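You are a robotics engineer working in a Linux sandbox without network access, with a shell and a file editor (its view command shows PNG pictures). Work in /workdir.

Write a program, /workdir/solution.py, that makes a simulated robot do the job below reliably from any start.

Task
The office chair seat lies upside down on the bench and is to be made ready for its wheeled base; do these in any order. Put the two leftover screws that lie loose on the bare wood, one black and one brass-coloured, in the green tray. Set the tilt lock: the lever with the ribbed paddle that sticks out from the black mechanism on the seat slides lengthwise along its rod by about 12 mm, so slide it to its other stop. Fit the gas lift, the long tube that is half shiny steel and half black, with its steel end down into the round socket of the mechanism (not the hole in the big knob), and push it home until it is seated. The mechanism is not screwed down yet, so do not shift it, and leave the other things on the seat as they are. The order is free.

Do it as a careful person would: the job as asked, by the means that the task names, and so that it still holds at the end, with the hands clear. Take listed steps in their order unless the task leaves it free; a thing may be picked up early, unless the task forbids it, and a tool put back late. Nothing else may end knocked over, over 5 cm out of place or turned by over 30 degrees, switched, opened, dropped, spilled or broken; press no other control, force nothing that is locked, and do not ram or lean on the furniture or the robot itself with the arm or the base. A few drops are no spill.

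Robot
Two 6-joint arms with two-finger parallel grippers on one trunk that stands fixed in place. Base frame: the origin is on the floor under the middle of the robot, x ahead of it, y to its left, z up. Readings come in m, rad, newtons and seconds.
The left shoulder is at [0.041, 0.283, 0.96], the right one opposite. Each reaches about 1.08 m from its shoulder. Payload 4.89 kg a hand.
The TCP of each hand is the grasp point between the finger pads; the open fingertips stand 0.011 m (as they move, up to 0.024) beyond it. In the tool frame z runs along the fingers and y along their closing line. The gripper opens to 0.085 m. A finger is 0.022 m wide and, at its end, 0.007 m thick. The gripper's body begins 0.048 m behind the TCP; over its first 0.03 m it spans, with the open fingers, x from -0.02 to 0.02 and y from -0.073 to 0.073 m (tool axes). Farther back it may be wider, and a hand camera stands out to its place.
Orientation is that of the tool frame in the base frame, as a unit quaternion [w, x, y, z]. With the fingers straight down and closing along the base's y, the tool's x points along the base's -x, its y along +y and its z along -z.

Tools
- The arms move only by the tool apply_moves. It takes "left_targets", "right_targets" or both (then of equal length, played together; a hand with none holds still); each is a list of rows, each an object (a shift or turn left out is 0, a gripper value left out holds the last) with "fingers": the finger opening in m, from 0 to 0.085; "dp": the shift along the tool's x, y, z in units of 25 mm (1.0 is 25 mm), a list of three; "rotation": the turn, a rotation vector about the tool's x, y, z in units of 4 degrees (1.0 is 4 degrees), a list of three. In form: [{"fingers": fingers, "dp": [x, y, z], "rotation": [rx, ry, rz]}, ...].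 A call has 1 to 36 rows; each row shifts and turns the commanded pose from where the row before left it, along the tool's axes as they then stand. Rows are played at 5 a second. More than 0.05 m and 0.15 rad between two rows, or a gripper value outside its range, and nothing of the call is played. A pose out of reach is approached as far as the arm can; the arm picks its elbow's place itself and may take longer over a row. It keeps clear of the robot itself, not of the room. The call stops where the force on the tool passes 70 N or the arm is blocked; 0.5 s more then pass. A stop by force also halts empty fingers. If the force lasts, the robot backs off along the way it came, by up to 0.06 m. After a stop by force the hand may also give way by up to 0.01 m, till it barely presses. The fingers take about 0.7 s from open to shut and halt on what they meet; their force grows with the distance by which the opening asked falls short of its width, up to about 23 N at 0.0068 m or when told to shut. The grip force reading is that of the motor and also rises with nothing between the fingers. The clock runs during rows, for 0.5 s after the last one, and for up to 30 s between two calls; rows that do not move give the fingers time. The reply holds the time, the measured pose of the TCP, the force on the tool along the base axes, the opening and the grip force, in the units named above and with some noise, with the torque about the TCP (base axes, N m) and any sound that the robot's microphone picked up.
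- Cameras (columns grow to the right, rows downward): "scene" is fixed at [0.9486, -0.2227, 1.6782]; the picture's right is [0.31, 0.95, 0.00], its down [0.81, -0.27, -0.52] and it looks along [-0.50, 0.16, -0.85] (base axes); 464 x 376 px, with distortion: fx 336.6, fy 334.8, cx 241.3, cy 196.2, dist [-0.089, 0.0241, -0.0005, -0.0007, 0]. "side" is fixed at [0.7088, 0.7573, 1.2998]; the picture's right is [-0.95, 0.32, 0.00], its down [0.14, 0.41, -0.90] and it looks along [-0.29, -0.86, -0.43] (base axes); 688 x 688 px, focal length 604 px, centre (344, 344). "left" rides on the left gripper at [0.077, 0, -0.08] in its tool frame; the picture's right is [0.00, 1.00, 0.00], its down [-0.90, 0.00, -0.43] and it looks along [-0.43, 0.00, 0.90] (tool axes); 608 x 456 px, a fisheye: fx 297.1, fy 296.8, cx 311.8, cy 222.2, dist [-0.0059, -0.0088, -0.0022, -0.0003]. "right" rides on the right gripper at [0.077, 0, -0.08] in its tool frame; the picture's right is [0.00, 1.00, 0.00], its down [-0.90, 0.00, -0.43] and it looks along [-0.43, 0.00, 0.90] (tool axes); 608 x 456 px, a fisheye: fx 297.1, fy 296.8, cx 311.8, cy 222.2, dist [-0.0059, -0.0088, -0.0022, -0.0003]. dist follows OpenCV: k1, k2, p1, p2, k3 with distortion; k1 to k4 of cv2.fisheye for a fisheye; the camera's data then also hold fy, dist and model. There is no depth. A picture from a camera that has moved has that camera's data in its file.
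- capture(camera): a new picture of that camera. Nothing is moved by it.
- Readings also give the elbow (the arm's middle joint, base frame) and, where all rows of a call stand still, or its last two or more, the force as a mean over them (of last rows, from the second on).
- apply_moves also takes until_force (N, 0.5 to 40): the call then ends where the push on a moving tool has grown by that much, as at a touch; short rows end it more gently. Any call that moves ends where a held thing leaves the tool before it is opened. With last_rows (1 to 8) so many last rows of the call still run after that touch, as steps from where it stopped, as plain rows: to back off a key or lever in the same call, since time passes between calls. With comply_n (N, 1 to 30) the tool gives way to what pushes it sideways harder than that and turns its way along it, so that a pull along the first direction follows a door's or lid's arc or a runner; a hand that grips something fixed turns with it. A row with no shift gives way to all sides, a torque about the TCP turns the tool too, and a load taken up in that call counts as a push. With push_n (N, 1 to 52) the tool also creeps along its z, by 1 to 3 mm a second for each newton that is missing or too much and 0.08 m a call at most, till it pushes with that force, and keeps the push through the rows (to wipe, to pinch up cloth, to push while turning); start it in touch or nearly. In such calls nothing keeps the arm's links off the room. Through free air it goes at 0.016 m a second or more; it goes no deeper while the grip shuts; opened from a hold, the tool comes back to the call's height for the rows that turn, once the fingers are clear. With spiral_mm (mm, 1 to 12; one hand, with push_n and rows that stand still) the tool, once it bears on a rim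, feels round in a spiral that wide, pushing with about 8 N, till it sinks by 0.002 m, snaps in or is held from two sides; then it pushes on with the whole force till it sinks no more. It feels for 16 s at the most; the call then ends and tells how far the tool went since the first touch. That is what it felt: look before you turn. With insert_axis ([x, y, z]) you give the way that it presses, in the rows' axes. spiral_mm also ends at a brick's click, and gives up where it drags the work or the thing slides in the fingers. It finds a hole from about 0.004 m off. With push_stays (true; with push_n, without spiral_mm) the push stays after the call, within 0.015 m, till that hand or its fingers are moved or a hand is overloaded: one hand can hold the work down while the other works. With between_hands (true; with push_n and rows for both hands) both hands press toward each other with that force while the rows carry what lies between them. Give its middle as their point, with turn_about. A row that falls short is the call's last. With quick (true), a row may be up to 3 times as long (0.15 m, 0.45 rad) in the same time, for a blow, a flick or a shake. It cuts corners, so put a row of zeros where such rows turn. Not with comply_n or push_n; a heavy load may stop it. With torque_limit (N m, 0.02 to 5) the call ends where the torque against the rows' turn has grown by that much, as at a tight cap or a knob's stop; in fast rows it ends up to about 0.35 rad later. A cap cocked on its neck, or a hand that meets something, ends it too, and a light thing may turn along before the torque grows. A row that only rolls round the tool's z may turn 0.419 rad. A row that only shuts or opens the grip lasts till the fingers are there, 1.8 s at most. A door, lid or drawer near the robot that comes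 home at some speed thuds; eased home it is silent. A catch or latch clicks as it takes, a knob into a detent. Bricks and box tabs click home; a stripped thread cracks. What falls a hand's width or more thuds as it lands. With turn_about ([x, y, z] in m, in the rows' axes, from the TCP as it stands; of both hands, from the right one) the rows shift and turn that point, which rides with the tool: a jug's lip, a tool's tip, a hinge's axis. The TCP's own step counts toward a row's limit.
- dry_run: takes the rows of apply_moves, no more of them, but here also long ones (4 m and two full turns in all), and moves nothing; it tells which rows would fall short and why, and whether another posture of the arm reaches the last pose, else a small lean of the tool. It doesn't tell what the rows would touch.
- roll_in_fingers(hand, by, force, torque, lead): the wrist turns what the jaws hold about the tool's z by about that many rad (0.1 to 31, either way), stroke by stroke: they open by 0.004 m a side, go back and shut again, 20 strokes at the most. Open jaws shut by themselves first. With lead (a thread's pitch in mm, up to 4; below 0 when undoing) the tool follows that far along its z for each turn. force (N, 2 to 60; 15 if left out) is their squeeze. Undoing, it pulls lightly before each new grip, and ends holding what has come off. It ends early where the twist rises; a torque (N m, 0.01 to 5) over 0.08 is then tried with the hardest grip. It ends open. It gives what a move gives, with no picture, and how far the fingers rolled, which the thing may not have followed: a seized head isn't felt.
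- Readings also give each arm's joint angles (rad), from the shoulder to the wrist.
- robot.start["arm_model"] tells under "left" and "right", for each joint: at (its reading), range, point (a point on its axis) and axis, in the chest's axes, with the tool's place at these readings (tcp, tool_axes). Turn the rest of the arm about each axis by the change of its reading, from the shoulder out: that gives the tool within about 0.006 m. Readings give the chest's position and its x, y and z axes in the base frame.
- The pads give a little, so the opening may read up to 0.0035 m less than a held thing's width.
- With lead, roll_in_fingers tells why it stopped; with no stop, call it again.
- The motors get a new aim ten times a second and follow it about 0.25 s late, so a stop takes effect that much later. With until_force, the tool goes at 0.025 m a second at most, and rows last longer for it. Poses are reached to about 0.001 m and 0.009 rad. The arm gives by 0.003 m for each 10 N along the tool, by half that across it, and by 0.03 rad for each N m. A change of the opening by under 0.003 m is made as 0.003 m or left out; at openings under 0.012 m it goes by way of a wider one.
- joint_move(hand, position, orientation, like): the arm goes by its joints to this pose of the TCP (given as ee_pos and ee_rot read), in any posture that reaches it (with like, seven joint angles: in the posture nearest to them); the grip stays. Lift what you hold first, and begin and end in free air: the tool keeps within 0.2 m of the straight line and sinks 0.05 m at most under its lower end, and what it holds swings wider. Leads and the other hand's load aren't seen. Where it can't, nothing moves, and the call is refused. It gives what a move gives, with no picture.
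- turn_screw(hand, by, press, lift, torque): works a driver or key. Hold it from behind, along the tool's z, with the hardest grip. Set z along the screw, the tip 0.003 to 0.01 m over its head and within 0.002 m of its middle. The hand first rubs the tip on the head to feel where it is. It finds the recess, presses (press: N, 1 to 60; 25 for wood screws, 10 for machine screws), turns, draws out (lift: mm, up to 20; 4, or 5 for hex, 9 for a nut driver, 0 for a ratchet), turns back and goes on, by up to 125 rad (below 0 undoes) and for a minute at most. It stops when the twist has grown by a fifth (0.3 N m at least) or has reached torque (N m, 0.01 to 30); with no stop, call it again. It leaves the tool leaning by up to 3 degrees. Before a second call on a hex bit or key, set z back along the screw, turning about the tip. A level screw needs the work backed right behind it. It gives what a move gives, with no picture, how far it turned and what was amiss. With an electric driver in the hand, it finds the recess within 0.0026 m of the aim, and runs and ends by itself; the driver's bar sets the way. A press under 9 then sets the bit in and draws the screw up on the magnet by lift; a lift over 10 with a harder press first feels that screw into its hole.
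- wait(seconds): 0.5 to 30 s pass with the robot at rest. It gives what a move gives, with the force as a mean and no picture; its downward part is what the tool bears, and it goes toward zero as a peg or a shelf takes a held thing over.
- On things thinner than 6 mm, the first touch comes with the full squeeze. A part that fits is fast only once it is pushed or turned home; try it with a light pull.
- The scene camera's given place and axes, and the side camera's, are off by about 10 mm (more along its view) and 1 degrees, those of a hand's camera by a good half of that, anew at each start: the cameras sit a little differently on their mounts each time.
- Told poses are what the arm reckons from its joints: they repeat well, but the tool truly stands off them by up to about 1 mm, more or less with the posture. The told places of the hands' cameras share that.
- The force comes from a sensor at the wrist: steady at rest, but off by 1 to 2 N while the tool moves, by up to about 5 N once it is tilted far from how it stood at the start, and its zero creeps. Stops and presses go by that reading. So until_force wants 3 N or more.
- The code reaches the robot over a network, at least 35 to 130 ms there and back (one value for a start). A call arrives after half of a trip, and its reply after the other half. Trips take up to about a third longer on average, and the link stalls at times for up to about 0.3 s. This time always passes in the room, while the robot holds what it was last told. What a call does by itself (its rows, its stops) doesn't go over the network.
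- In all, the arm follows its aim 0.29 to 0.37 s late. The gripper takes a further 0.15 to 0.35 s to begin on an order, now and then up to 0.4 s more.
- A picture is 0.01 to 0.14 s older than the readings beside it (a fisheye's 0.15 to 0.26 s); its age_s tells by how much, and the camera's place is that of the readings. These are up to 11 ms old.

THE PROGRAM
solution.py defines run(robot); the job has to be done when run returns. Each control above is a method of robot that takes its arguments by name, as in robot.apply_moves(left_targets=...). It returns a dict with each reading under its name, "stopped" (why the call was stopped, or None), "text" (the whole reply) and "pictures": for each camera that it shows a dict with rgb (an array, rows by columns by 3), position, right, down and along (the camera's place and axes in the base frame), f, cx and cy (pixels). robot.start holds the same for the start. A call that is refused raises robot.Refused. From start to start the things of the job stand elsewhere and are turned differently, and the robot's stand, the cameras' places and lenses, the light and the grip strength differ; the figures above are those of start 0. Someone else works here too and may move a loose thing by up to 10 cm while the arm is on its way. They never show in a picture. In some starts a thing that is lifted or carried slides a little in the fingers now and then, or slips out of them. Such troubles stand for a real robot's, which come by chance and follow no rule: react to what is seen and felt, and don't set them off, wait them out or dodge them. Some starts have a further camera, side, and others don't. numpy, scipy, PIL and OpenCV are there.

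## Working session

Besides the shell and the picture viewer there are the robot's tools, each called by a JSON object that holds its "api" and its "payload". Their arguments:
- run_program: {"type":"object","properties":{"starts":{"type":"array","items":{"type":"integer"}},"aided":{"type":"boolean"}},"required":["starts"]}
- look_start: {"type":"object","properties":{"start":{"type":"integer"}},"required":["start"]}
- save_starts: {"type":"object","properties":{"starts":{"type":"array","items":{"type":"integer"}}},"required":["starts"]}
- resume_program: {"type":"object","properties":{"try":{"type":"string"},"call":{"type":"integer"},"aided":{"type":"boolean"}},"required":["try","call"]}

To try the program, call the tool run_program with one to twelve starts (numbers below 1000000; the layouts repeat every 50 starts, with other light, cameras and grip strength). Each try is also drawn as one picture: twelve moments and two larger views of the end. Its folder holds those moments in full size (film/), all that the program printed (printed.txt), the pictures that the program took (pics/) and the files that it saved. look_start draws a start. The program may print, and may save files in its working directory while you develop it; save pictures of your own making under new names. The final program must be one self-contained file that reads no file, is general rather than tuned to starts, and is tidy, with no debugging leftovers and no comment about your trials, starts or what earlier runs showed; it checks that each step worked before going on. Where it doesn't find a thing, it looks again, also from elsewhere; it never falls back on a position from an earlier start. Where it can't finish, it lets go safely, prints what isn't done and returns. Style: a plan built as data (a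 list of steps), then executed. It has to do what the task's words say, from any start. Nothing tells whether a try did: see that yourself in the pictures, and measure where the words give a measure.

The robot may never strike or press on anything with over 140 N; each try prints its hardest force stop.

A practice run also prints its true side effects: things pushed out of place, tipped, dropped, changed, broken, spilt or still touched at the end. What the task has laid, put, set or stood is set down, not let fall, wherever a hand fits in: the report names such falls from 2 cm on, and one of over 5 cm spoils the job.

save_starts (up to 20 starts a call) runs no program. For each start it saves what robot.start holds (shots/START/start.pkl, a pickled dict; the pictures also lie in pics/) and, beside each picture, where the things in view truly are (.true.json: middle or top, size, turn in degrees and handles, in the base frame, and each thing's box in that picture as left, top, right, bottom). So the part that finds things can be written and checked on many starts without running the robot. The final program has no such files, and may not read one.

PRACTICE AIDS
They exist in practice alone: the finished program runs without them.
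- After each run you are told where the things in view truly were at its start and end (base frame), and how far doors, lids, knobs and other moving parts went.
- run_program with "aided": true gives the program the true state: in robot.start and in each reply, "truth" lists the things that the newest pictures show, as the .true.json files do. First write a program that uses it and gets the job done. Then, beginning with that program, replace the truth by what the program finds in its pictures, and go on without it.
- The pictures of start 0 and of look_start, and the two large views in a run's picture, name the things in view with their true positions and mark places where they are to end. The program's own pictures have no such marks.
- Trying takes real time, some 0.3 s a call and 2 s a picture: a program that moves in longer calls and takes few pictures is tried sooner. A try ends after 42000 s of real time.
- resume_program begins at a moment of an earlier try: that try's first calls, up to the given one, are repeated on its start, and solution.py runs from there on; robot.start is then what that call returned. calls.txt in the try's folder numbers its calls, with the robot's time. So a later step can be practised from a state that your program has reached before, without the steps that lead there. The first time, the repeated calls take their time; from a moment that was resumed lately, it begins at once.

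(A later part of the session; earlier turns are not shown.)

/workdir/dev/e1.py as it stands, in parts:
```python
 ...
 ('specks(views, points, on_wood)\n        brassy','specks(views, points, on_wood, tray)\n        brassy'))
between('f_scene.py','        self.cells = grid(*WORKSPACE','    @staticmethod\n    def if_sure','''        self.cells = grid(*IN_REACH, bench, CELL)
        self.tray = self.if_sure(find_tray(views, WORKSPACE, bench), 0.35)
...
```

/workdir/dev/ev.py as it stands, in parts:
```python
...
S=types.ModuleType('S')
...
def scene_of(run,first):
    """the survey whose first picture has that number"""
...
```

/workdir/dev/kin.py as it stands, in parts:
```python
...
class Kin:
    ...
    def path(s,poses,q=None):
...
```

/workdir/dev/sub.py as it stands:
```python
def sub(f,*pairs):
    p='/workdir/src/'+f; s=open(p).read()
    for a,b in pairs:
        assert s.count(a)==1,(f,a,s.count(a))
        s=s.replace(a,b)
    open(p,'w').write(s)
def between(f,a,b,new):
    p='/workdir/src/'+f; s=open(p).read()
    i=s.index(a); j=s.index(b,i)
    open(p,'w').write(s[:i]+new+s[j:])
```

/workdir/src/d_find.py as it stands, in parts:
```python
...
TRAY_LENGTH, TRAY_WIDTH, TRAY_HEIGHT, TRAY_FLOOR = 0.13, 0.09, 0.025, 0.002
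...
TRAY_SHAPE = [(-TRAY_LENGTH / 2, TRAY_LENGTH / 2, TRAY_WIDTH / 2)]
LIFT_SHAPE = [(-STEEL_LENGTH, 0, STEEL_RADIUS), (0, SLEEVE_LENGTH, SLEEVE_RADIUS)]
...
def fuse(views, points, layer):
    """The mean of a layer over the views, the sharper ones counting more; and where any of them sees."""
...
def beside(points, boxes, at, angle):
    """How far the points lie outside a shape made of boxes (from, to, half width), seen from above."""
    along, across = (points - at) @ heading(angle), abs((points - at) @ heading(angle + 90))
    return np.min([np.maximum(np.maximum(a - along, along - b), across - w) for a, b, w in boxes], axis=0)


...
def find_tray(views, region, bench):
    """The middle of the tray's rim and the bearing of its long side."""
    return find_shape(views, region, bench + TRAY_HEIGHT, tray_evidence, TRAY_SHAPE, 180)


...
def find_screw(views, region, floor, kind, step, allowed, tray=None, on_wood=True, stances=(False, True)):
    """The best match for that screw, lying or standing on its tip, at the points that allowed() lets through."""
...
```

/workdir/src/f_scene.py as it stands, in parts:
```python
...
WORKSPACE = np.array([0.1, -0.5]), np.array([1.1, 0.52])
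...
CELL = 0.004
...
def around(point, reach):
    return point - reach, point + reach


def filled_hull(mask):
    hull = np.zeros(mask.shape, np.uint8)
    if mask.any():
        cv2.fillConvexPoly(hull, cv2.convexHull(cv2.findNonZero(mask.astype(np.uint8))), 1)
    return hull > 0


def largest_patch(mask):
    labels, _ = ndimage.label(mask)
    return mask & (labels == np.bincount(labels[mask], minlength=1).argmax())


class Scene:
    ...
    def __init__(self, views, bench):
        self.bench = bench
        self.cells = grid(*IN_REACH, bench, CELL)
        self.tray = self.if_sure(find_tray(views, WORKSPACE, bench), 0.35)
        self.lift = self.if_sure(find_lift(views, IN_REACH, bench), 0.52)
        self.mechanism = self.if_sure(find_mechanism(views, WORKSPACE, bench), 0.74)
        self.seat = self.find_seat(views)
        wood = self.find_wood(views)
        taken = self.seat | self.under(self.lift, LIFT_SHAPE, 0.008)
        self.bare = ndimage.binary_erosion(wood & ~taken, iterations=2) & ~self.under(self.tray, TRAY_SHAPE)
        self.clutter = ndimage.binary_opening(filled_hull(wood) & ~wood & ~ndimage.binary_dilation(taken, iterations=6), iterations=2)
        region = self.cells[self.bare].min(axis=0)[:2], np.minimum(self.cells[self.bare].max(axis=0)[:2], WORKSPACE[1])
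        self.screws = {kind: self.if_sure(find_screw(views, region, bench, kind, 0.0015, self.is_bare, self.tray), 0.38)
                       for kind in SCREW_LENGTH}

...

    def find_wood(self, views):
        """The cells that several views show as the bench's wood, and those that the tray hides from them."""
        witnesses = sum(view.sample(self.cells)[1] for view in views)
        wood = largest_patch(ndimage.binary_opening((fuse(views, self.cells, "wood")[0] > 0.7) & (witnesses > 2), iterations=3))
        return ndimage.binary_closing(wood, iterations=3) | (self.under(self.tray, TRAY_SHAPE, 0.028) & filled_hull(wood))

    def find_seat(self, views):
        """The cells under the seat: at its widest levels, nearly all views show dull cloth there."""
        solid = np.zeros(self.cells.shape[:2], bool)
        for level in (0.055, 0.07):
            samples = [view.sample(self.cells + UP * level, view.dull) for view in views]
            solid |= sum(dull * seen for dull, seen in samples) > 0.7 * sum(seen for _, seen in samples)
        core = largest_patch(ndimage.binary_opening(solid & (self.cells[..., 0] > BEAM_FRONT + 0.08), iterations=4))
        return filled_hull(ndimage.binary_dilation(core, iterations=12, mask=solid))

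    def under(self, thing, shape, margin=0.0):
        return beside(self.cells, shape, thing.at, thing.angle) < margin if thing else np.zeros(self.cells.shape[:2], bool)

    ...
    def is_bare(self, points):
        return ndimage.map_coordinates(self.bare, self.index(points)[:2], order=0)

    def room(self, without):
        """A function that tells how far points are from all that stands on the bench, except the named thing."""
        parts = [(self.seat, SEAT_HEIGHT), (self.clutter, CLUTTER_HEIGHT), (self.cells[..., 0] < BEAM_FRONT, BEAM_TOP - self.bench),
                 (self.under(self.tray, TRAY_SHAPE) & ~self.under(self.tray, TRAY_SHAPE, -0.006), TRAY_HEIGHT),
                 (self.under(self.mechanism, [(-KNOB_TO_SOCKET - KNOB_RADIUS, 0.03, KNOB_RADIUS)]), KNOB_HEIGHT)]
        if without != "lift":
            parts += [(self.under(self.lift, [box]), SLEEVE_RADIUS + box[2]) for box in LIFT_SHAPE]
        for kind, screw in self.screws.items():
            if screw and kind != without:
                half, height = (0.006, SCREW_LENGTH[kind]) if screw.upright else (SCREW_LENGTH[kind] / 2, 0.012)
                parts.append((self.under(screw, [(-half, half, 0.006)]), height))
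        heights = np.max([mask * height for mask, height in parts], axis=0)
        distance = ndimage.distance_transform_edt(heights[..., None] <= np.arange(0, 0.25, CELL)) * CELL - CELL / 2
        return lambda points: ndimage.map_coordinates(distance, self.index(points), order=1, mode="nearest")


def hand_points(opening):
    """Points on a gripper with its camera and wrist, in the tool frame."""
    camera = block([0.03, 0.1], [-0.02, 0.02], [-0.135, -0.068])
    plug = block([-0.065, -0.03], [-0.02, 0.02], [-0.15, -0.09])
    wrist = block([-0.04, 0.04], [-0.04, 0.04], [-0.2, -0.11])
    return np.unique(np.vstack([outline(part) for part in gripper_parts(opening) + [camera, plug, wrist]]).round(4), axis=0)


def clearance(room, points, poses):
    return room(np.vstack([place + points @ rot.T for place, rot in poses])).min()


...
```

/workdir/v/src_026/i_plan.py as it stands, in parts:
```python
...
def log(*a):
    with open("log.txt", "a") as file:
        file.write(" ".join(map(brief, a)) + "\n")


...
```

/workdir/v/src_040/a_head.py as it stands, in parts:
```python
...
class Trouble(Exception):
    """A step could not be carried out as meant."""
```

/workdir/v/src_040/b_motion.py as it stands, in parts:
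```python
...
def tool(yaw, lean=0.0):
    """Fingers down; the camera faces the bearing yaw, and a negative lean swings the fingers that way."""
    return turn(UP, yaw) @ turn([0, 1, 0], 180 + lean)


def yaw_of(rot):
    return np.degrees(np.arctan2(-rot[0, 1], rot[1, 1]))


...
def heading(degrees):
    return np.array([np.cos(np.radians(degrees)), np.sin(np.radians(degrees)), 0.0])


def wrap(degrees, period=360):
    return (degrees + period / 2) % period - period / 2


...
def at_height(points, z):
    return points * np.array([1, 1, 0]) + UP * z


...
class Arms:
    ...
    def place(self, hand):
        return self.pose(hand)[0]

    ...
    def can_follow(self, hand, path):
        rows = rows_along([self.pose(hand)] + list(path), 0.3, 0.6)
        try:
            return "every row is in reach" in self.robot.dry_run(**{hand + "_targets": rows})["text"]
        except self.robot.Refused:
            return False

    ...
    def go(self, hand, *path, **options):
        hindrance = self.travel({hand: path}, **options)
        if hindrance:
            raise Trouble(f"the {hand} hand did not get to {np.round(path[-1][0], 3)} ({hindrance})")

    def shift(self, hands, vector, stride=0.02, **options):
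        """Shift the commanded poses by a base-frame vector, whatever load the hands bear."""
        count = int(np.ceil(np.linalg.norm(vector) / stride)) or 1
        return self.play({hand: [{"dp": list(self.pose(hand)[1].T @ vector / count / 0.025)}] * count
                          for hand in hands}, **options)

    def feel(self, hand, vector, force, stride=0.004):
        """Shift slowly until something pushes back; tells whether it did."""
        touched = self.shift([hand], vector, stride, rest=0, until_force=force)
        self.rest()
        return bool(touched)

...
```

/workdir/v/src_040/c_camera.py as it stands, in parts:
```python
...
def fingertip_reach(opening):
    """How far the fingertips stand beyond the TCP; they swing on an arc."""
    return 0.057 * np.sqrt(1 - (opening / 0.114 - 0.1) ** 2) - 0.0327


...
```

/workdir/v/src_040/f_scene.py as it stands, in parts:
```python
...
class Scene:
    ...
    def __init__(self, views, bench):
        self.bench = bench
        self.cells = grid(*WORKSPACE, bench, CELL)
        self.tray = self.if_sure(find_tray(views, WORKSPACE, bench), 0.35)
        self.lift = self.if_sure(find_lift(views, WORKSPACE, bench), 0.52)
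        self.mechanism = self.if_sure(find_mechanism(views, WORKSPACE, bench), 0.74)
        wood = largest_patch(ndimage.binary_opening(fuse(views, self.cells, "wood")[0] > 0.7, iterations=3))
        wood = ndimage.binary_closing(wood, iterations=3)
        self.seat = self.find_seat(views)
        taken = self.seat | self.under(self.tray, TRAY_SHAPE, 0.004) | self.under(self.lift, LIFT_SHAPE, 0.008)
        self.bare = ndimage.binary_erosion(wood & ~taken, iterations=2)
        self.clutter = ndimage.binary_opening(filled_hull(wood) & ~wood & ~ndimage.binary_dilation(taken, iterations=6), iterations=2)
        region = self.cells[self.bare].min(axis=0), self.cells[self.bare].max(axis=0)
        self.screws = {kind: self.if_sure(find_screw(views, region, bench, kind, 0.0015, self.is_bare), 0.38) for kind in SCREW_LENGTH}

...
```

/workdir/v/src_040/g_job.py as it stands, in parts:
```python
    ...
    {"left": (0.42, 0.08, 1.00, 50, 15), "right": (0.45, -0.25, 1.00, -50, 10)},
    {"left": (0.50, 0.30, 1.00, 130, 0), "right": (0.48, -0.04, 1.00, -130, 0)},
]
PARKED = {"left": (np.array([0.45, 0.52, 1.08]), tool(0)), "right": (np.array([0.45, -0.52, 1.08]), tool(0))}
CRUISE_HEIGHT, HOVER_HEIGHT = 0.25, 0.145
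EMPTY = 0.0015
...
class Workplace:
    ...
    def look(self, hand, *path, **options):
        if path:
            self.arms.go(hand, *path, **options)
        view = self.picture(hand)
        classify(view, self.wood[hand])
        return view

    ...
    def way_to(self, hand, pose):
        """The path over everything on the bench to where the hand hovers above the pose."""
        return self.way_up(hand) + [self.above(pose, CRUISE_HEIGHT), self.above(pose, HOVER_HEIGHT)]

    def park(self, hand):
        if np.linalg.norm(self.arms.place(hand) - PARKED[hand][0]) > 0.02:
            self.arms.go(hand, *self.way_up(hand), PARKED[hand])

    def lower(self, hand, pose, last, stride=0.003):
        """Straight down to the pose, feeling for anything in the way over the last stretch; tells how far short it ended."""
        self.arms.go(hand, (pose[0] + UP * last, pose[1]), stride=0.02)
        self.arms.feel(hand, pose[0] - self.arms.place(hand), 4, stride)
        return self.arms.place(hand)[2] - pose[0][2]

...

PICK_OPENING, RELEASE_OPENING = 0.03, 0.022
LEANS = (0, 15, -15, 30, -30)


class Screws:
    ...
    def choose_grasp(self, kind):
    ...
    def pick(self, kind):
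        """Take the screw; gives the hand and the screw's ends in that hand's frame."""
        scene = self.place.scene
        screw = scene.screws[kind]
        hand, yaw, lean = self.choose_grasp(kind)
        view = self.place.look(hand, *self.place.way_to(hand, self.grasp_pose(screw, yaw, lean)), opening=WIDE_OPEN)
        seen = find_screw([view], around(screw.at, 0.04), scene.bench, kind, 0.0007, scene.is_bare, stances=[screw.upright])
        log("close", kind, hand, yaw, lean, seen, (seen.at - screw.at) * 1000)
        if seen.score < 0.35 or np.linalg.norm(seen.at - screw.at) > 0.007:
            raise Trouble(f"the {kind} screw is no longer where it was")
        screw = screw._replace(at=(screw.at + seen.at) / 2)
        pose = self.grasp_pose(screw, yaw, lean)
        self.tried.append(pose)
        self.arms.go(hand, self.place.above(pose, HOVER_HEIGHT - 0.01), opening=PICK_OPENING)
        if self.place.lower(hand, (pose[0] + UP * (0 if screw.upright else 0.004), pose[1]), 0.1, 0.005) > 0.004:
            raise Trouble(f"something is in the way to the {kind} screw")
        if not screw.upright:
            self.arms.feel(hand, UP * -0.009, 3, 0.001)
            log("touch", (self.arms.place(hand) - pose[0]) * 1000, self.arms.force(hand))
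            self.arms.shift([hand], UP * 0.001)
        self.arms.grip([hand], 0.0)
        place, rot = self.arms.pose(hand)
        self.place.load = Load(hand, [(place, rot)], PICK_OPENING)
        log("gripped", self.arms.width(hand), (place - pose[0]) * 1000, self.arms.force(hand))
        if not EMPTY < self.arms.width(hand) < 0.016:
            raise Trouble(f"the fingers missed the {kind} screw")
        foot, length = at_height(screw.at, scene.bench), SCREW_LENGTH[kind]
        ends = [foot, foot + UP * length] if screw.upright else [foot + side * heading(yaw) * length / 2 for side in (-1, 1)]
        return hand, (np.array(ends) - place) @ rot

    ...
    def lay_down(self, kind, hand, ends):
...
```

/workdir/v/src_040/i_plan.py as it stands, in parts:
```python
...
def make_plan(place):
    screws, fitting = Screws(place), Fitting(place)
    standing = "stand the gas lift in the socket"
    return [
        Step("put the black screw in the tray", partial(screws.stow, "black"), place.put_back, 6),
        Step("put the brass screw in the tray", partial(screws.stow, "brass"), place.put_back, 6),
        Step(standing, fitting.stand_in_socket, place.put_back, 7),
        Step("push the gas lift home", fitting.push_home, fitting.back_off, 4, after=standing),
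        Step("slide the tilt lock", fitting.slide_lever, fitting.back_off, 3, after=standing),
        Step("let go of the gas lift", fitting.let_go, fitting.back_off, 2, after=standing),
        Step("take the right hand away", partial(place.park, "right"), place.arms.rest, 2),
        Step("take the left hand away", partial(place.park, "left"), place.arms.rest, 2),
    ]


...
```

View /workdir/v/a.png

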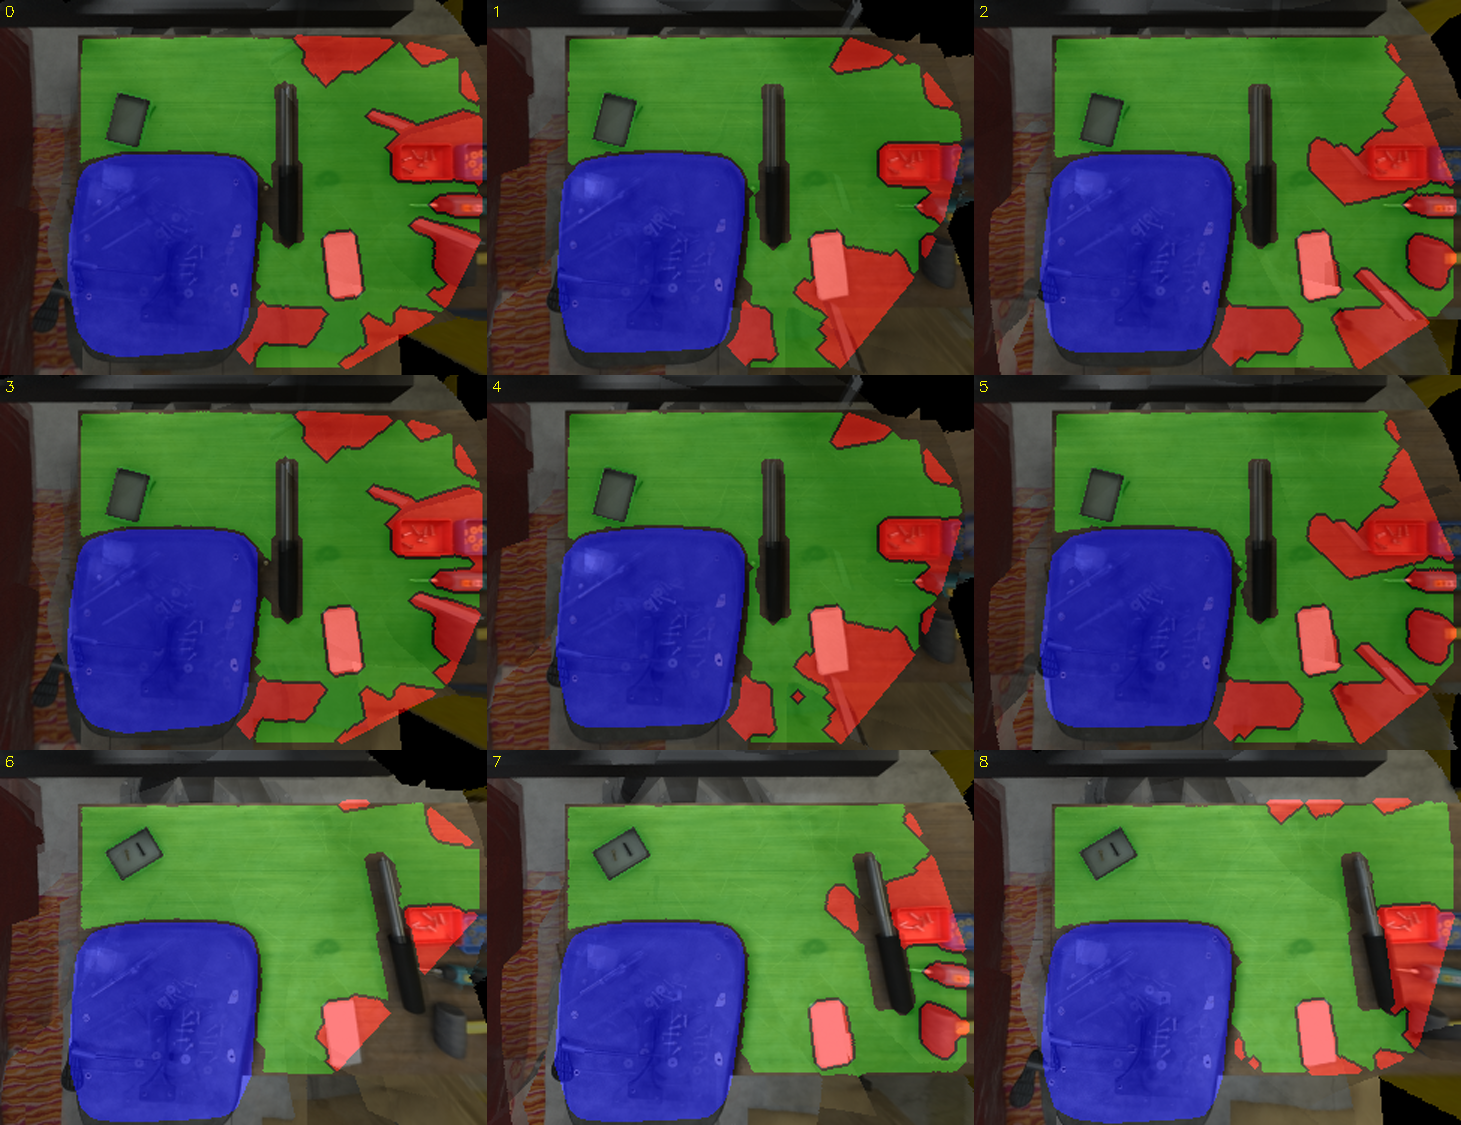

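```bash
cd /workdir && cat > dev/e2.py <<'E'
from sub import *
between('f_scene.py','    def find_wood(','    def find_seat(','')
between('f_scene.py','        wood = self.find_wood','        region = ','''        wood = largest_patch(ndimage.binary_opening(fuse(views, self.cells, "wood")[0] > 0.7, iterations=3))
        wood = ndimage.binary_closing(wood, iterations=3)
        top, tray, bulky = filled_hull(wood), self.under(self.tray, TRAY_SHAPE), self.seat | self.under(self.lift, LIFT_SHAPE, 0.004)
        self.clutter = ndimage.binary_opening(top & ~wood & ~ndimage.binary_dilation(tray | bulky, iterations=7), iterations=2)
        self.bare = ndimage.binary_erosion(top & ~self.clutter & ~bulky, iterations=2) & ~tray
''')
sub('g_job.py',('''"right": (0.48, -0.04, 1.00, -130, 0)},
''','''"right": (0.48, -0.04, 1.00, -130, 0)},
    {"left": (0.68, 0.48, 1.05, 100, 0), "right": (0.40, -0.10, 0.98, -90, 0)},
    {"left": (0.45, 0.55, 1.03, 10, 0), "right": (0.44, -0.14, 1.00, 10, 10)},
'''),
('scene.is_bare, stances=[screw.upright])','scene.is_bare, scene.tray, stances=[screw.upright])'))
E
dev/py dev/e2.py && cat > dev/t3.py <<'E'
from ev import *
import multiprocessing as mp
def one(a):
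    run,first=a
    cv2.setNumThreads(1)
    try: sc,V=scene_of(run,first)
    except Exception as e: return f'{run} {e}'
    reg=sc.cells[sc.bare].min(axis=0)[:2],np.minimum(sc.cells[sc.bare].max(axis=0)[:2],S.WORKSPACE[1])
    out=f"{run} {first} "
    for k,s in sc.screws.items():
        ok=lambda p: sc.is_bare(p)*(np.linalg.norm((p-s.at)[...,:2],axis=-1)>0.035 if s else 1)
        f=S.find_screw(V,reg,sc.bench,k,0.0015,ok,sc.tray)
        d=S.beside(f.at,S.TRAY_SHAPE,sc.tray.at,sc.tray.angle)
        o=sc.screws['brass' if k=='black' else 'black']
        out+=(f"| {k} {s.at[:2].round(3)} {'U' if s.upright else 'L'} {s.score:.2f}" if s else f'| {k} None')+f" next {f.score:.2f}{'U' if f.upright else 'L'} {f.at[:2].round(2)}"+(' TRAY' if d<0.02 else '')+(' OTHER' if o and np.linalg.norm((o.at-f.at)[:2])<.03 else '')+' '
    return out+(f"| lift {sc.lift.at[:2].round(3)} {sc.lift.score:.2f}" if sc.lift else '| no lift')
if __name__=='__main__':
    J=[('040_start39',46)]+[(os.path.basename(r),1) for p in sys.argv[1:] for r in sorted(glob.glob(f'/workdir/runs/{p}_start*'))]
    with mp.Pool(2) as p:
        for r in p.imap(one,J): print(r,flush=True)
E
timeout 570 dev/py dev/t3.py 040 039 037
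```

```text
040_start39 46 | black [ 0.398 -0.096] L 0.58 next 0.39U [0.21 0.17] | brass [0.596 0.212] U 0.83 next 0.24U [0.39 0.3 ] | lift [0.541 0.265] 0.77
040_start35 1 | black [ 0.464 -0.034] L 0.75 next 0.21U [0.26 0.26] | brass [ 0.368 -0.001] U 0.66 next 0.21U [0.75 0.42] | lift [0.589 0.265] 0.76
040_start36 1 | black [0.465 0.016] L 0.77 next 0.24U [0.25 0.21] | brass [0.492 0.145] U 0.75 next 0.28L [0.74 0.24] | lift [0.591 0.315] 0.74
040_start37 1 | black [ 0.515 -0.084] L 0.71 next 0.18U [ 0.45 -0.3 ] TRAY | brass [ 0.302 -0.048] U 0.44 next 0.20U [0.73 0.52] | lift [0.64  0.215] 0.78
040_start38 1 | black [ 0.465 -0.085] L 0.75 next 0.22U [0.95 0.42] | brass [ 0.529 -0.025] U 0.76 next 0.19U [0.75 0.38] | lift [0.59  0.215] 0.77
040_start39 1 | black [ 0.415 -0.034] L 0.73 next 0.34L [0.19 0.04] | brass [0.595 0.212] U 0.84 next 0.55L [0.19 0.04] | lift [0.541 0.264] 0.75
040_start40 1 | black [ 0.465 -0.033] L 0.72 next 0.23U [0.26 0.27] | brass [0.339 0.192] U 0.71 next 0.20U [0.76 0.36] | lift [0.59  0.265] 0.77
040_start41 1 | black [ 0.463 -0.035] L 0.76 next 0.30U [0.25 0.21] | brass [0.313 0.031] U 0.69 next 0.34L [0.24 0.24] | lift [0.59  0.265] 0.77
040_start42 1 | black [ 0.464 -0.084] L 0.74 next 0.28U [0.25 0.21] | brass [ 0.284 -0.063] U 0.56 next 0.22U [0.75 0.38] | lift [0.589 0.215] 0.76
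040_start43 1 | black [ 0.515 -0.034] L 0.70 next 0.16U [1.01 0.26] | brass [0.373 0.143] U 0.74 next 0.18L [ 0.51 -0.04] OTHER | lift [0.641 0.266] 0.79
040_start44 1 | black [ 0.416 -0.034] L 0.78 next 0.20U [0.21 0.19] | brass [0.53  0.212] U 0.81 next 0.21U [0.72 0.36] | lift [0.541 0.264] 0.76
040_start45 1 | black [0.416 0.016] L 0.71 next 0.21U [0.21 0.19] | brass [0.393 0.205] U 0.74 next 0.39L [0.2  0.05] TRAY | lift [0.54  0.315] 0.76
040_start46 1 | black [ 0.466 -0.034] L 0.77 next 0.27U [0.25 0.21] | brass [0.402 0.014] U 0.68 next 0.35L [0.24 0.24] | lift [0.591 0.264] 0.77
039_start1002 1 | black [ 0.516 -0.034] L 0.78 next 0.21U [0.3  0.22] | brass [0.539 0.224] U 0.78 next 0.25U [0.8  0.43] | lift [0.642 0.264] 0.76
039_start2004 1 | black [ 0.465 -0.034] L 0.78 next 0.33U [0.25 0.21] | brass [0.486 0.033] U 0.63 next 0.37L [0.24 0.24] | lift [0.59  0.264] 0.76
039_start2059 1 | black [ 0.416 -0.034] L 0.77 next 0.21U [0.21 0.06] | brass [ 0.48  -0.015] U 0.65 next 0.30L [0.92 0.48] | lift [0.541 0.265] 0.77
039_start2110 1 | black [ 0.464 -0.084] L 0.70 next 0.24U [0.26 0.26] | brass [0.318 0.138] U 0.76 next 0.24U [0.75 0.38] | lift [0.59  0.215] 0.74
039_start2163 1 | black [ 0.415 -0.036] L 0.70 next 0.23U [0.21 0.05] | brass [0.222 0.093] U 0.60 next 0.22U [0.71 0.43] | lift [0.541 0.265] 0.78
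039_start2221 1 | black [0.464 0.015] L 0.72 next 0.23U [0.26 0.27] | brass [0.356 0.157] U 0.77 next 0.31L [0.75 0.24] | lift [0.591 0.315] 0.79
039_start2279 1 | black [ 0.515 -0.034] L 0.77 next 0.12U [ 0.53 -0.29] TRAY | brass [0.59  0.309] U 0.83 next 0.19L [1.02 0.49] | lift [0.641 0.265] 0.78
039_start2333 1 | black [ 0.516 -0.084] L 0.72 next 0.13U [0.62 0.25] | brass [0.372 0.132] U 0.73 next 0.17U [0.8  0.38] | lift [0.641 0.215] 0.79
037_start1002 1 | black [ 0.516 -0.034] L 0.78 next 0.31U [0.3  0.22] | brass [0.539 0.224] U 0.80 next 0.26U [0.8  0.43] | lift [0.642 0.264] 0.76
037_start318 1 | black [ 0.465 -0.034] L 0.70 next 0.23U [0.26 0.26] | brass [0.488 0.135] U 0.77 next 0.29U [0.75 0.43] | lift [0.591 0.266] 0.75
037_start331 1 | black [ 0.415 -0.034] L 0.78 next 0.17L [0.92 0.48] | brass [ 0.318 -0.034] U 0.68 next 0.27L [0.92 0.47] | lift [0.54  0.266] 0.79
037_start407 1 | black [ 0.414 -0.034] L 0.76 next 0.21U [0.21 0.06] | brass [0.381 0.05 ] U 0.62 next 0.29L [0.92 0.47] | lift [0.541 0.266] 0.77
037_start482 1 | black [ 0.416 -0.034] L 0.76 next 0.27U [0.21 0.19] | brass [0.392 0.051] U 0.64 next 0.26U [0.71 0.43] | lift [0.542 0.266] 0.76
037_start519 1 | black [ 0.416 -0.034] L 0.70 next 0.19U [0.21 0.19] | brass [0.383 0.23 ] U 0.80 next 0.21L [0.92 0.48] | lift [0.54  0.266] 0.77
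037_start528 1 | black [ 0.514 -0.084] L 0.75 next 0.20U [0.3  0.29] | brass [ 0.387 -0.144] U 0.69 next 0.16U [0.8  0.38] | lift [0.639 0.215] 0.75
037_start711 1 | black [ 0.464 -0.085] L 0.75 next 0.23U [0.25 0.21] | brass [ 0.432 -0.12 ] U 0.72 next 0.22U [0.75 0.38] | lift [0.589 0.214] 0.73
037_start814 1 | black [0.464 0.015] L 0.69 next 0.24U [0.25 0.21] | brass [ 0.507 -0.071] U 0.75 next 0.24L [0.46 0.34] | lift [0.591 0.314] 0.74
037_start925 1 | black [ 0.465 -0.034] L 0.76 next 0.23U [0.25 0.21] | brass [0.414 0.198] U 0.76 next 0.34L [0.24 0.23] | lift [0.59  0.265] 0.75
```

```bash
cd /workdir && cat > dev/e3.py <<'E'
from sub import *
between('f_scene.py','        top, tray, bulky','        region = ','''        top, tray, bulky = filled_hull(wood), self.under(self.tray, TRAY_SHAPE), self.seat | self.under(self.lift, LIFT_SHAPE, 0.004)
        screened = ndimage.binary_dilation(tray | bulky, iterations=7)
        self.clutter = ndimage.binary_opening(top & ~wood & ~screened, iterations=2)
        self.bare = ndimage.binary_erosion((wood | screened & ndimage.binary_erosion(top, iterations=4)) & ~bulky, iterations=2) & ~tray
''')
E
dev/py dev/e3.py && timeout 570 dev/py dev/t3.py 040 | cut -c1-190; sed -n '/^class Screws/,/def pick/p' src/g_job.py
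```

```text
040_start39 46 | black [ 0.398 -0.096] L 0.58 next 0.39U [0.21 0.17] | brass [0.596 0.212] U 0.83 next 0.24U [0.39 0.3 ] | lift [0.541 0.265] 0.77
040_start35 1 | black [ 0.464 -0.034] L 0.75 next 0.21U [0.26 0.26] | brass [ 0.368 -0.001] U 0.66 next 0.21U [0.75 0.42] | lift [0.589 0.265] 0.76
040_start36 1 | black [0.465 0.016] L 0.77 next 0.24U [0.25 0.21] | brass [0.492 0.145] U 0.75 next 0.28L [0.74 0.24] | lift [0.591 0.315] 0.74
040_start37 1 | black [ 0.515 -0.084] L 0.71 next 0.18U [ 0.45 -0.3 ] TRAY | brass [ 0.302 -0.048] U 0.44 next 0.20U [0.73 0.52] | lift [0.64  0.215] 0.78
040_start38 1 | black [ 0.465 -0.085] L 0.75 next 0.22U [0.95 0.42] | brass [ 0.529 -0.025] U 0.76 next 0.19U [0.75 0.38] | lift [0.59  0.215] 0.77
040_start39 1 | black [ 0.415 -0.034] L 0.73 next 0.32U [0.21 0.05] | brass [0.595 0.212] U 0.84 next 0.23U [0.93 0.45] | lift [0.541 0.264] 0.75
040_start40 1 | black [ 0.465 -0.033] L 0.72 next 0.23U [0.26 0.27] | brass [0.339 0.192] U 0.71 next 0.20U [0.76 0.36] | lift [0.59  0.265] 0.77
040_start41 1 | black [ 0.463 -0.035] L 0.76 next 0.27U [0.25 0.21] | brass [0.313 0.031] U 0.69 next 0.23U [0.75 0.43] | lift [0.59  0.265] 0.77
040_start42 1 | black [ 0.464 -0.084] L 0.74 next 0.28U [0.25 0.21] | brass [ 0.284 -0.063] U 0.56 next 0.22U [0.75 0.38] | lift [0.589 0.215] 0.76
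040_start43 1 | black [ 0.515 -0.034] L 0.70 next 0.16U [1.01 0.26] | brass [0.373 0.143] U 0.74 next 0.18L [ 0.51 -0.04] OTHER | lift [0.641 0.266] 0.79
040_start44 1 | black [ 0.416 -0.034] L 0.78 next 0.20U [0.21 0.19] | brass [0.53  0.212] U 0.81 next 0.21U [0.72 0.36] | lift [0.541 0.264] 0.76
040_start45 1 | black [0.416 0.016] L 0.71 next 0.21U [0.21 0.19] | brass [0.393 0.205] U 0.74 next 0.39L [0.2  0.05] TRAY | lift [0.54  0.315] 0.76
040_start46 1 | black [ 0.466 -0.034] L 0.77 next 0.26U [0.25 0.21] | brass [0.402 0.014] U 0.68 next 0.22U [0.75 0.43] | lift [0.591 0.264] 0.77
class Screws:
    """Takes the loose screws to the tray."""

    def __init__(self, place):
        self.place = place
        self.arms = place.arms
        self.stowed = []
        self.tried = []

    def stow(self, kind):
        scene = self.place.current_scene()
        if not scene.tray:
            raise Trouble("the tray is not to be seen")
        hand = "right"
        if scene.screws[kind]:
            hand, ends = self.pick(kind)
            self.lay_down(kind, hand, ends)
        if not self.lies_in_tray(kind, hand):
            raise Trouble(f"the {kind} screw is not to be seen in the tray")

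    def grasp_pose(self, screw, yaw, lean):
        """The fingertips reach the bench beside a lying screw, and halfway down a standing one."""
        rot = tool(yaw, lean)
        tips = block([-0.011, 0.011], [0], [fingertip_reach(0.006)])
        height = self.place.scene.bench + (0.013 if screw.upright else 0.001) - lowest(tips, rot)
        pinch = rot[:, 2] * (tips[0, 2] - (0.012 if screw.upright else 0.004))
        return at_height(screw.at - pinch, height), rot

    def times_tried(self, pose):
        return sum(np.linalg.norm(pose[0] - place) < 0.012 and np.trace(rot.T @ pose[1]) > 2.85 for place, rot in self.tried)

    def choose_grasp(self, kind):
        scene = self.place.scene
        screw, room, points = scene.screws[kind], scene.room(kind), hand_points(PICK_OPENING)
        yaws = ([(yaw, 0) for yaw in range(-150, 151, 15)] if screw.upright else
                [(wrap(screw.angle + flip + skew), skew) for flip in (0, 180) for skew in (0, 18, -18)])
        nearer = "left" if screw.at[1] > 0.15 else "right"
        options = []
        for (yaw, skew), lean, hand in itertools.product(yaws, LEANS, HANDS):
            pose = self.grasp_pose(screw, yaw, lean)
            free = clearance(room, points, [pose])
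            if free > 0:
                cost = abs(lean) / 60 + abs(skew) / 30 + abs(yaw) / 200 + (hand != nearer) - 120 * min(free, 0.02)
                options.append((cost + 2 * self.times_tried(pose), hand, yaw, lean))
        for _, hand, yaw, lean in sorted(options)[:30]:
            self.place.park(other(hand))
            pose = self.grasp_pose(screw, yaw, lean)
            over_tray = self.place.above((scene.tray.at, tool(0)), HOVER_HEIGHT)
            if self.arms.can_follow(hand, self.place.way_to(hand, pose) + [pose, over_tray]):
                return hand, yaw, lean
        raise Trouble(f"no hand fits around the {kind} screw")

    def pick(self, kind):
```

```bash
cd /workdir && sed -n '/def pick/,/def choose_release/p;/def lay_down/,/def lies_in_tray/p' src/g_job.py; cat dev/stage.py; cat dev/st3.py; cat dev/logdefs.txt; sed -n 28,38p runs/040_start39/calls.txt
```

```text
    def pick(self, kind):
        """Take the screw; gives the hand and the screw's ends in that hand's frame."""
        scene = self.place.scene
        screw = scene.screws[kind]
        hand, yaw, lean = self.choose_grasp(kind)
        view = self.place.look(hand, *self.place.way_to(hand, self.grasp_pose(screw, yaw, lean)), opening=WIDE_OPEN)
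        seen = find_screw([view], around(screw.at, 0.04), scene.bench, kind, 0.0007, scene.is_bare, scene.tray, stances=[screw.upright])
        log("close", kind, hand, yaw, lean, seen, (seen.at - screw.at) * 1000)
        if seen.score < 0.35 or np.linalg.norm(seen.at - screw.at) > 0.007:
            raise Trouble(f"the {kind} screw is no longer where it was")
        screw = screw._replace(at=(screw.at + seen.at) / 2)
        pose = self.grasp_pose(screw, yaw, lean)
        self.tried.append(pose)
        self.arms.go(hand, self.place.above(pose, HOVER_HEIGHT - 0.01), opening=PICK_OPENING)
        if self.place.lower(hand, (pose[0] + UP * (0 if screw.upright else 0.004), pose[1]), 0.1, 0.005) > 0.004:
            raise Trouble(f"something is in the way to the {kind} screw")
        if not screw.upright:
            self.arms.feel(hand, UP * -0.009, 3, 0.001)
            log("touch", (self.arms.place(hand) - pose[0]) * 1000, self.arms.force(hand))
            self.arms.shift([hand], UP * 0.001)
        self.arms.grip([hand], 0.0)
        place, rot = self.arms.pose(hand)
        self.place.load = Load(hand, [(place, rot)], PICK_OPENING)
        log("gripped", self.arms.width(hand), (place - pose[0]) * 1000, self.arms.force(hand))
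        if not EMPTY < self.arms.width(hand) < 0.016:
            raise Trouble(f"the fingers missed the {kind} screw")
        foot, length = at_height(screw.at, scene.bench), SCREW_LENGTH[kind]
        ends = [foot, foot + UP * length] if screw.upright else [foot + side * heading(yaw) * length / 2 for side in (-1, 1)]
        return hand, (np.array(ends) - place) @ rot

    def choose_release(self, kind, hand, ends):
    def lay_down(self, kind, hand, ends):
        scene = self.place.scene
        for _ in range(4):
            path, pose = self.choose_release(kind, hand, ends)
            self.place.carry(path)
            if self.arms.width(hand) < EMPTY:
                raise Trouble(f"the {kind} screw slipped out of the fingers")
            tray = find_tray([self.place.look(hand)], around(scene.tray.at, 0.22), scene.bench)
            log("tray", tray, (tray.at - scene.tray.at) * 1000, "release", pose[0], yaw_of(pose[1]), pose[1][2, 2], len(path))
            if np.linalg.norm(tray.at - scene.tray.at) < 0.008 and abs(wrap(tray.angle - scene.tray.angle, 180)) < 8:
                break
            if tray.score < 0.3:
                raise Trouble("the tray is no longer where it was")
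            scene.tray = tray
        else:
            raise Trouble("the tray was not found twice at the same place")
        self.arms.feel(hand, pose[0] - self.arms.place(hand), 4, 0.003)
        log("lowered", (self.arms.place(hand) - pose[0]) * 1000, self.arms.width(hand))
        if self.arms.place(hand)[2] - pose[0][2] > 0.016:
            raise Trouble("something is in the way to the tray's floor")
        self.arms.grip([hand], RELEASE_OPENING)
        self.place.load = None
        self.arms.go(hand, self.place.above(pose, HOVER_HEIGHT), stride=0.02)

    def lies_in_tray(self, kind, hand):
"""dev/stage.py: solution.py = dev build + staged mishaps (throwaway), chosen by the tray-independent start pose"""
import subprocess,sys
subprocess.run(['python3','/workdir/dev/build.py'])
s=open('/workdir/solution.py').read()
s+=open(sys.argv[1]).read()
open('/workdir/solution.py','w').write(s)


def run(robot):
    """Test only: why do the reach queries fail from here?"""
    place = Workplace(robot)
    fit, arms = Fitting(place), place.arms
    print(robot.start["left_joint angles"], robot.start["left_elbow"], arms.place("left"), arms.place("right"))
    place.scene = type("S", (), {"bench": 0.7505})()
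    lift = Thing(np.array([0.6415, 0.2645, 0.7755]), 0.8, 1)
    fit.mechanism = Thing(np.array([0.919, -0.0545, 0.8785]), -4, 1)
    grasp = fit.grasp_pose(lift)
    fit.axis = grasp[1].T @ heading(0.8)
    fit.tip = -fit.axis * 0.225
    path = next(fit.ways_upright(lift, grasp))
    full = place.way_to("left", grasp) + [grasp] + path + fit.way_over_seat(path[-1][0] + path[-1][1] @ fit.tip)
    for again in range(2):
        poses = [arms.pose("left")] + full
        print([np.round(p, 2).tolist() for p, _ in poses_along(poses, 0.3, 0.6)])
        print(robot.dry_run(left_targets=rows_along(poses, 0.3, 0.6))["text"][:700])
        place.park("left")
        print(arms.reply["left_joint angles"])


def brief(x):
    if isinstance(x, dict):
        return "{" + " ".join(f"{k}:{brief(v)}" for k, v in x.items()) + "}"
    if isinstance(x, (tuple, list)):
        return "(" + " ".join(map(brief, x)) + ")"
    if isinstance(x, np.ndarray):
        return "[" + " ".join(f"{v:.4g}" if abs(v) > 1e-4 else "0" for v in x.ravel().round(4)) + "]"
    return f"{x:.4g}" if isinstance(x, (float, np.floating)) else str(x)


def log(*a, only=False):
    if a:
        with open("log.txt", "a") as file:
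            file.write(" ".join(map(brief, a)) + "\n")
28 61.1 s apply_moves
29 62.6 s apply_moves
30 65.0 s apply_moves
31 65.5 s dry_run
32 67.8 s apply_moves
33 69.1 s apply_moves
34 71.5 s apply_moves
35 73.9 s apply_moves
36 77.1 s apply_moves
37 77.1 s capture
38 77.2 s capture
```

```bash
cd /workdir && cat > dev/e4.py <<'E'
from sub import *
sub('g_job.py',
('PICK_OPENING, RELEASE_OPENING = 0.03, 0.022\n','PICK_OPENING, RELEASE_OPENING = 0.03, 0.022\nTRAY_PUSH = 0.034\n'),
('        self.tried = []\n','        self.tried = []\n        self.tray_pushed = False\n'),
('''                return hand, yaw, lean
        raise Trouble(f"no hand fits around the {kind} screw")
''','''                return hand, yaw, lean
        return None

    def choose_push(self, kind):
        """A pose with the fingers just inside one wall of the tray, and the way through that wall which best frees the screw."""
        scene = self.place.scene
        tray, room, points = scene.tray, scene.room(kind), hand_points(PICK_OPENING)
        gap = beside(scene.screws[kind].at, TRAY_SHAPE, tray.at, tray.angle)
        options = []
        for quarter, flip in itertools.product(range(4), (0, 180)):
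            angle, (deep, wide) = tray.angle + 90 * quarter, np.roll([TRAY_LENGTH / 2, TRAY_WIDTH / 2], quarter)
            way = heading(angle)
            gained = beside(scene.screws[kind].at, TRAY_SHAPE, tray.at + way * TRAY_PUSH, tray.angle) - gap
            front = tray.at + way * (deep + TRAY_PUSH) + np.linspace(-wide, wide, 15)[:, None] * heading(angle + 90)
            pose = at_height(tray.at + way * (deep - 0.024), scene.bench + 0.014 + fingertip_reach(PICK_OPENING)), tool(wrap(angle + flip))
            if (gap < 0.04 and gained > 0.015 and scene.is_bare(front).all() and room(at_height(front, scene.bench + CELL)).min() > 0.004
                    and clearance(scene.room("tray"), points, [pose, (pose[0] + way * (TRAY_PUSH + 0.011), pose[1])]) > 0.003):
                options.append((abs(wrap(angle + flip)) / 200 - 100 * gained, pose, way))
        for _, pose, way in sorted(options, key=lambda option: option[0]):
            if self.arms.can_follow("right", self.place.way_to("right", pose) + [pose, (pose[0] + way * TRAY_PUSH, pose[1])]):
                return pose, way
        return None

    def push_tray_off(self, kind):
        """Slide the tray a little away from a screw that lies against it; only once, so that it stays about in its place."""
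        self.place.park("left")
        push = None if self.tray_pushed else self.choose_push(kind)
        log("push tray", push)
        if push:
            pose, way = push
            self.arms.go("right", *self.place.way_to("right", pose), opening=PICK_OPENING)
            if self.tray_is_below("right") and self.place.lower("right", pose, 0.04) < 0.004:
                self.tray_pushed = True
                self.arms.feel("right", way * (TRAY_PUSH + 0.011), 5)
                self.arms.shift(["right"], way * -0.008)

    def tray_is_below(self, hand):
        """Look whether the tray stands where it was thought to; if not, note its new place."""
        scene = self.place.scene
        tray = find_tray([self.place.look(hand)], around(scene.tray.at, 0.22), scene.bench)
        log("tray", tray, (tray.at - scene.tray.at) * 1000)
        if np.linalg.norm(tray.at - scene.tray.at) < 0.008 and abs(wrap(tray.angle - scene.tray.angle, 180)) < 8:
            return True
        if tray.score < 0.3:
            raise Trouble("the tray is no longer where it was")
        scene.tray = tray
        return False
'''),
('''        screw = scene.screws[kind]
        hand, yaw, lean = self.choose_grasp(kind)
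''','''        screw, grasp = scene.screws[kind], self.choose_grasp(kind)
        if not grasp:
            self.push_tray_off(kind)
            raise Trouble(f"no hand fitted around the {kind} screw")
        hand, yaw, lean = grasp
'''))
between('g_job.py','            tray = find_tray([self.place.look(hand)], around(scene.tray.at, 0.22), scene.bench)\n            log("tray", tray, (tray.at - scene.tray.at) * 1000, "release"','        else:\n            raise Trouble("the tray was not found twice','''            log("release", pose[0], yaw_of(pose[1]), pose[1][2, 2], len(path))
            if self.tray_is_below(hand):
                break
''')
sub('g_job.py',('''    def lay_down(self, kind, hand, ends):
        scene = self.place.scene
''','''    def lay_down(self, kind, hand, ends):
'''))
sub('f_scene.py',('''                 (self.under(self.tray, TRAY_SHAPE) & ~self.under(self.tray, TRAY_SHAPE, -0.006), TRAY_HEIGHT),
''',''),('''        if without != "lift":''','''        if without != "tray":
            parts.append((self.under(self.tray, TRAY_SHAPE, 0.003) & ~self.under(self.tray, TRAY_SHAPE, -0.006), TRAY_HEIGHT))
        if without != "lift":'''))
sub('g_job.py',('''        tray, room, points = scene.tray, scene.room(kind), hand_points(PICK_OPENING)
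        gap =''','''        tray, room, points = scene.tray, scene.room("tray"), hand_points(PICK_OPENING)
        gap ='''),('clearance(scene.room("tray"), points,','clearance(room, points,'))
sub('i_plan.py',('"black"), place.put_back, 6','"black"), place.put_back, 8'),('"brass"), place.put_back, 6','"brass"), place.put_back, 8'))
E
dev/py dev/e4.py && python3 dev/build.py
```

```text
1429 lines
```

{"api": "resume_program", "payload": {"try": "040_start39", "call": 35}}

```text
start 39: the program ran to its end; ended at 503 s after 220 calls; force stops 0; side effects: none; picture: runs/041_start39/film.png
truly, at the start (base frame, m): extra long blackened cross-head screw middle [0.415, -0.035, 0.754], turned -90.0 degrees; green parts tray middle [0.417, -0.161, 0.762], turned 165.0 degrees; brass-coloured cross-head screw middle [0.596, 0.211, 0.764], turned -161.0 degrees; tilt housing middle [0.782, -0.053, 0.856], turned to -0.0 degrees (shut 0.0, open 14.0); scrap of clear wrapping film middle [0.566, -0.225, 0.83], its own corners [[0.546, -0.188, 0.825], [0.536, -0.257, 0.825], [0.585, -0.259, 0.825], [0.594, -0.201, 0.825]], 87% lying open; black screwdriver middle [0.643, -0.17, 0.838], turned -147.0 degrees; cross-head screw middle [0.615, -0.265, 0.815], turned -90.0 degrees; cross-head screw middle [0.708, 0.14, 0.815], turned -90.0 degrees; tilt tension knob middle [0.74, -0.047, 0.911], turned to 360.0 degrees (shut 0.0, open 1080.0); gas lift sleeve middle [0.629, 0.266, 0.775], turned to 0.0 degrees (shut 0.0, open 360.0); long cross-head screw middle [0.656, -0.008, 0.829], turned -37.0 degrees; sliding end of the gas lift middle [0.68, 0.266, 0.775], slid to 0.0005 (shut 0.0, open 0.085); gas lift middle [0.485, 0.266, 0.775], turned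 90.0 degrees; cross-head screw middle [0.759, 0.063, 0.829], turned 62.0 degrees; cross-head screw middle [0.754, 0.042, 0.829], turned 18.0 degrees; washer middle [0.669, -0.049, 0.826], turned -90.0 degrees
truly, at the end (base frame, m): extra long blackened cross-head screw middle [0.391, -0.186, 0.758], turned -109.0 degrees; green parts tray middle [0.409, -0.194, 0.762], turned 166.0 degrees; brass-coloured cross-head screw middle [0.428, -0.202, 0.759], turned 172.0 degrees; tilt lock slide of the height lever middle [0.843, 0.002, 0.861], slid to 0.012 (shut 0.0, open 0.012); tilt housing middle [0.782, -0.052, 0.856], turned to -0.0 degrees (shut 0.0, open 14.0); red screw tray middle [0.53, 0.61, 0.762], turned -90.0 degrees; cross-head screw middle [0.615, -0.265, 0.815], turned -90.0 degrees; scrap of clear wrapping film middle [0.566, -0.225, 0.83], its own corners [[0.546, -0.188, 0.825], [0.536, -0.256, 0.825], [0.585, -0.259, 0.825], [0.594, -0.2, 0.825]], 86% lying open
truly, parts that move: tilt housing turns from 0 (shut) to 14 (open) degrees: -0 at the start, -0 to -0 on the way, -0 at the end; tilt tension knob turns from 0 (shut) to 1080 (open) degrees: 360 at the start, 360 to 360 on the way, 360 at the end; gas lift sleeve turns from 0 (shut) to 360 (open) degrees: 0 at the start, -0.1 to 0 on the way, -0.1 at the end; sliding end of the gas lift slides from 0 (shut) to 85 (open) mm: 0.5 at the start, 0.4 to 1 on the way, 1 at the end; height lever turns from 0 (shut) to 25 (open) degrees: -0 at the start, -0 to -0 on the way, -0 at the end; left front armrest thread slides from 0 (shut) to 0 (open) mm: -0 at the start, -0 to -0 on the way, -0 at the end; tilt lock slide of the height lever slides from 0 (shut) to 12 (open) mm: 0 at the start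, 0 to 12 on the way, 12 at the end; right rear armrest thread slides from 0 (shut) to 0 (open) mm: -0 at the start, -0 to -0 on the way, -0 at the end
put the black screw in the tray: no hand fitted around the black screw
put the black screw in the tray: the black screw is no longer where it was
all done
```

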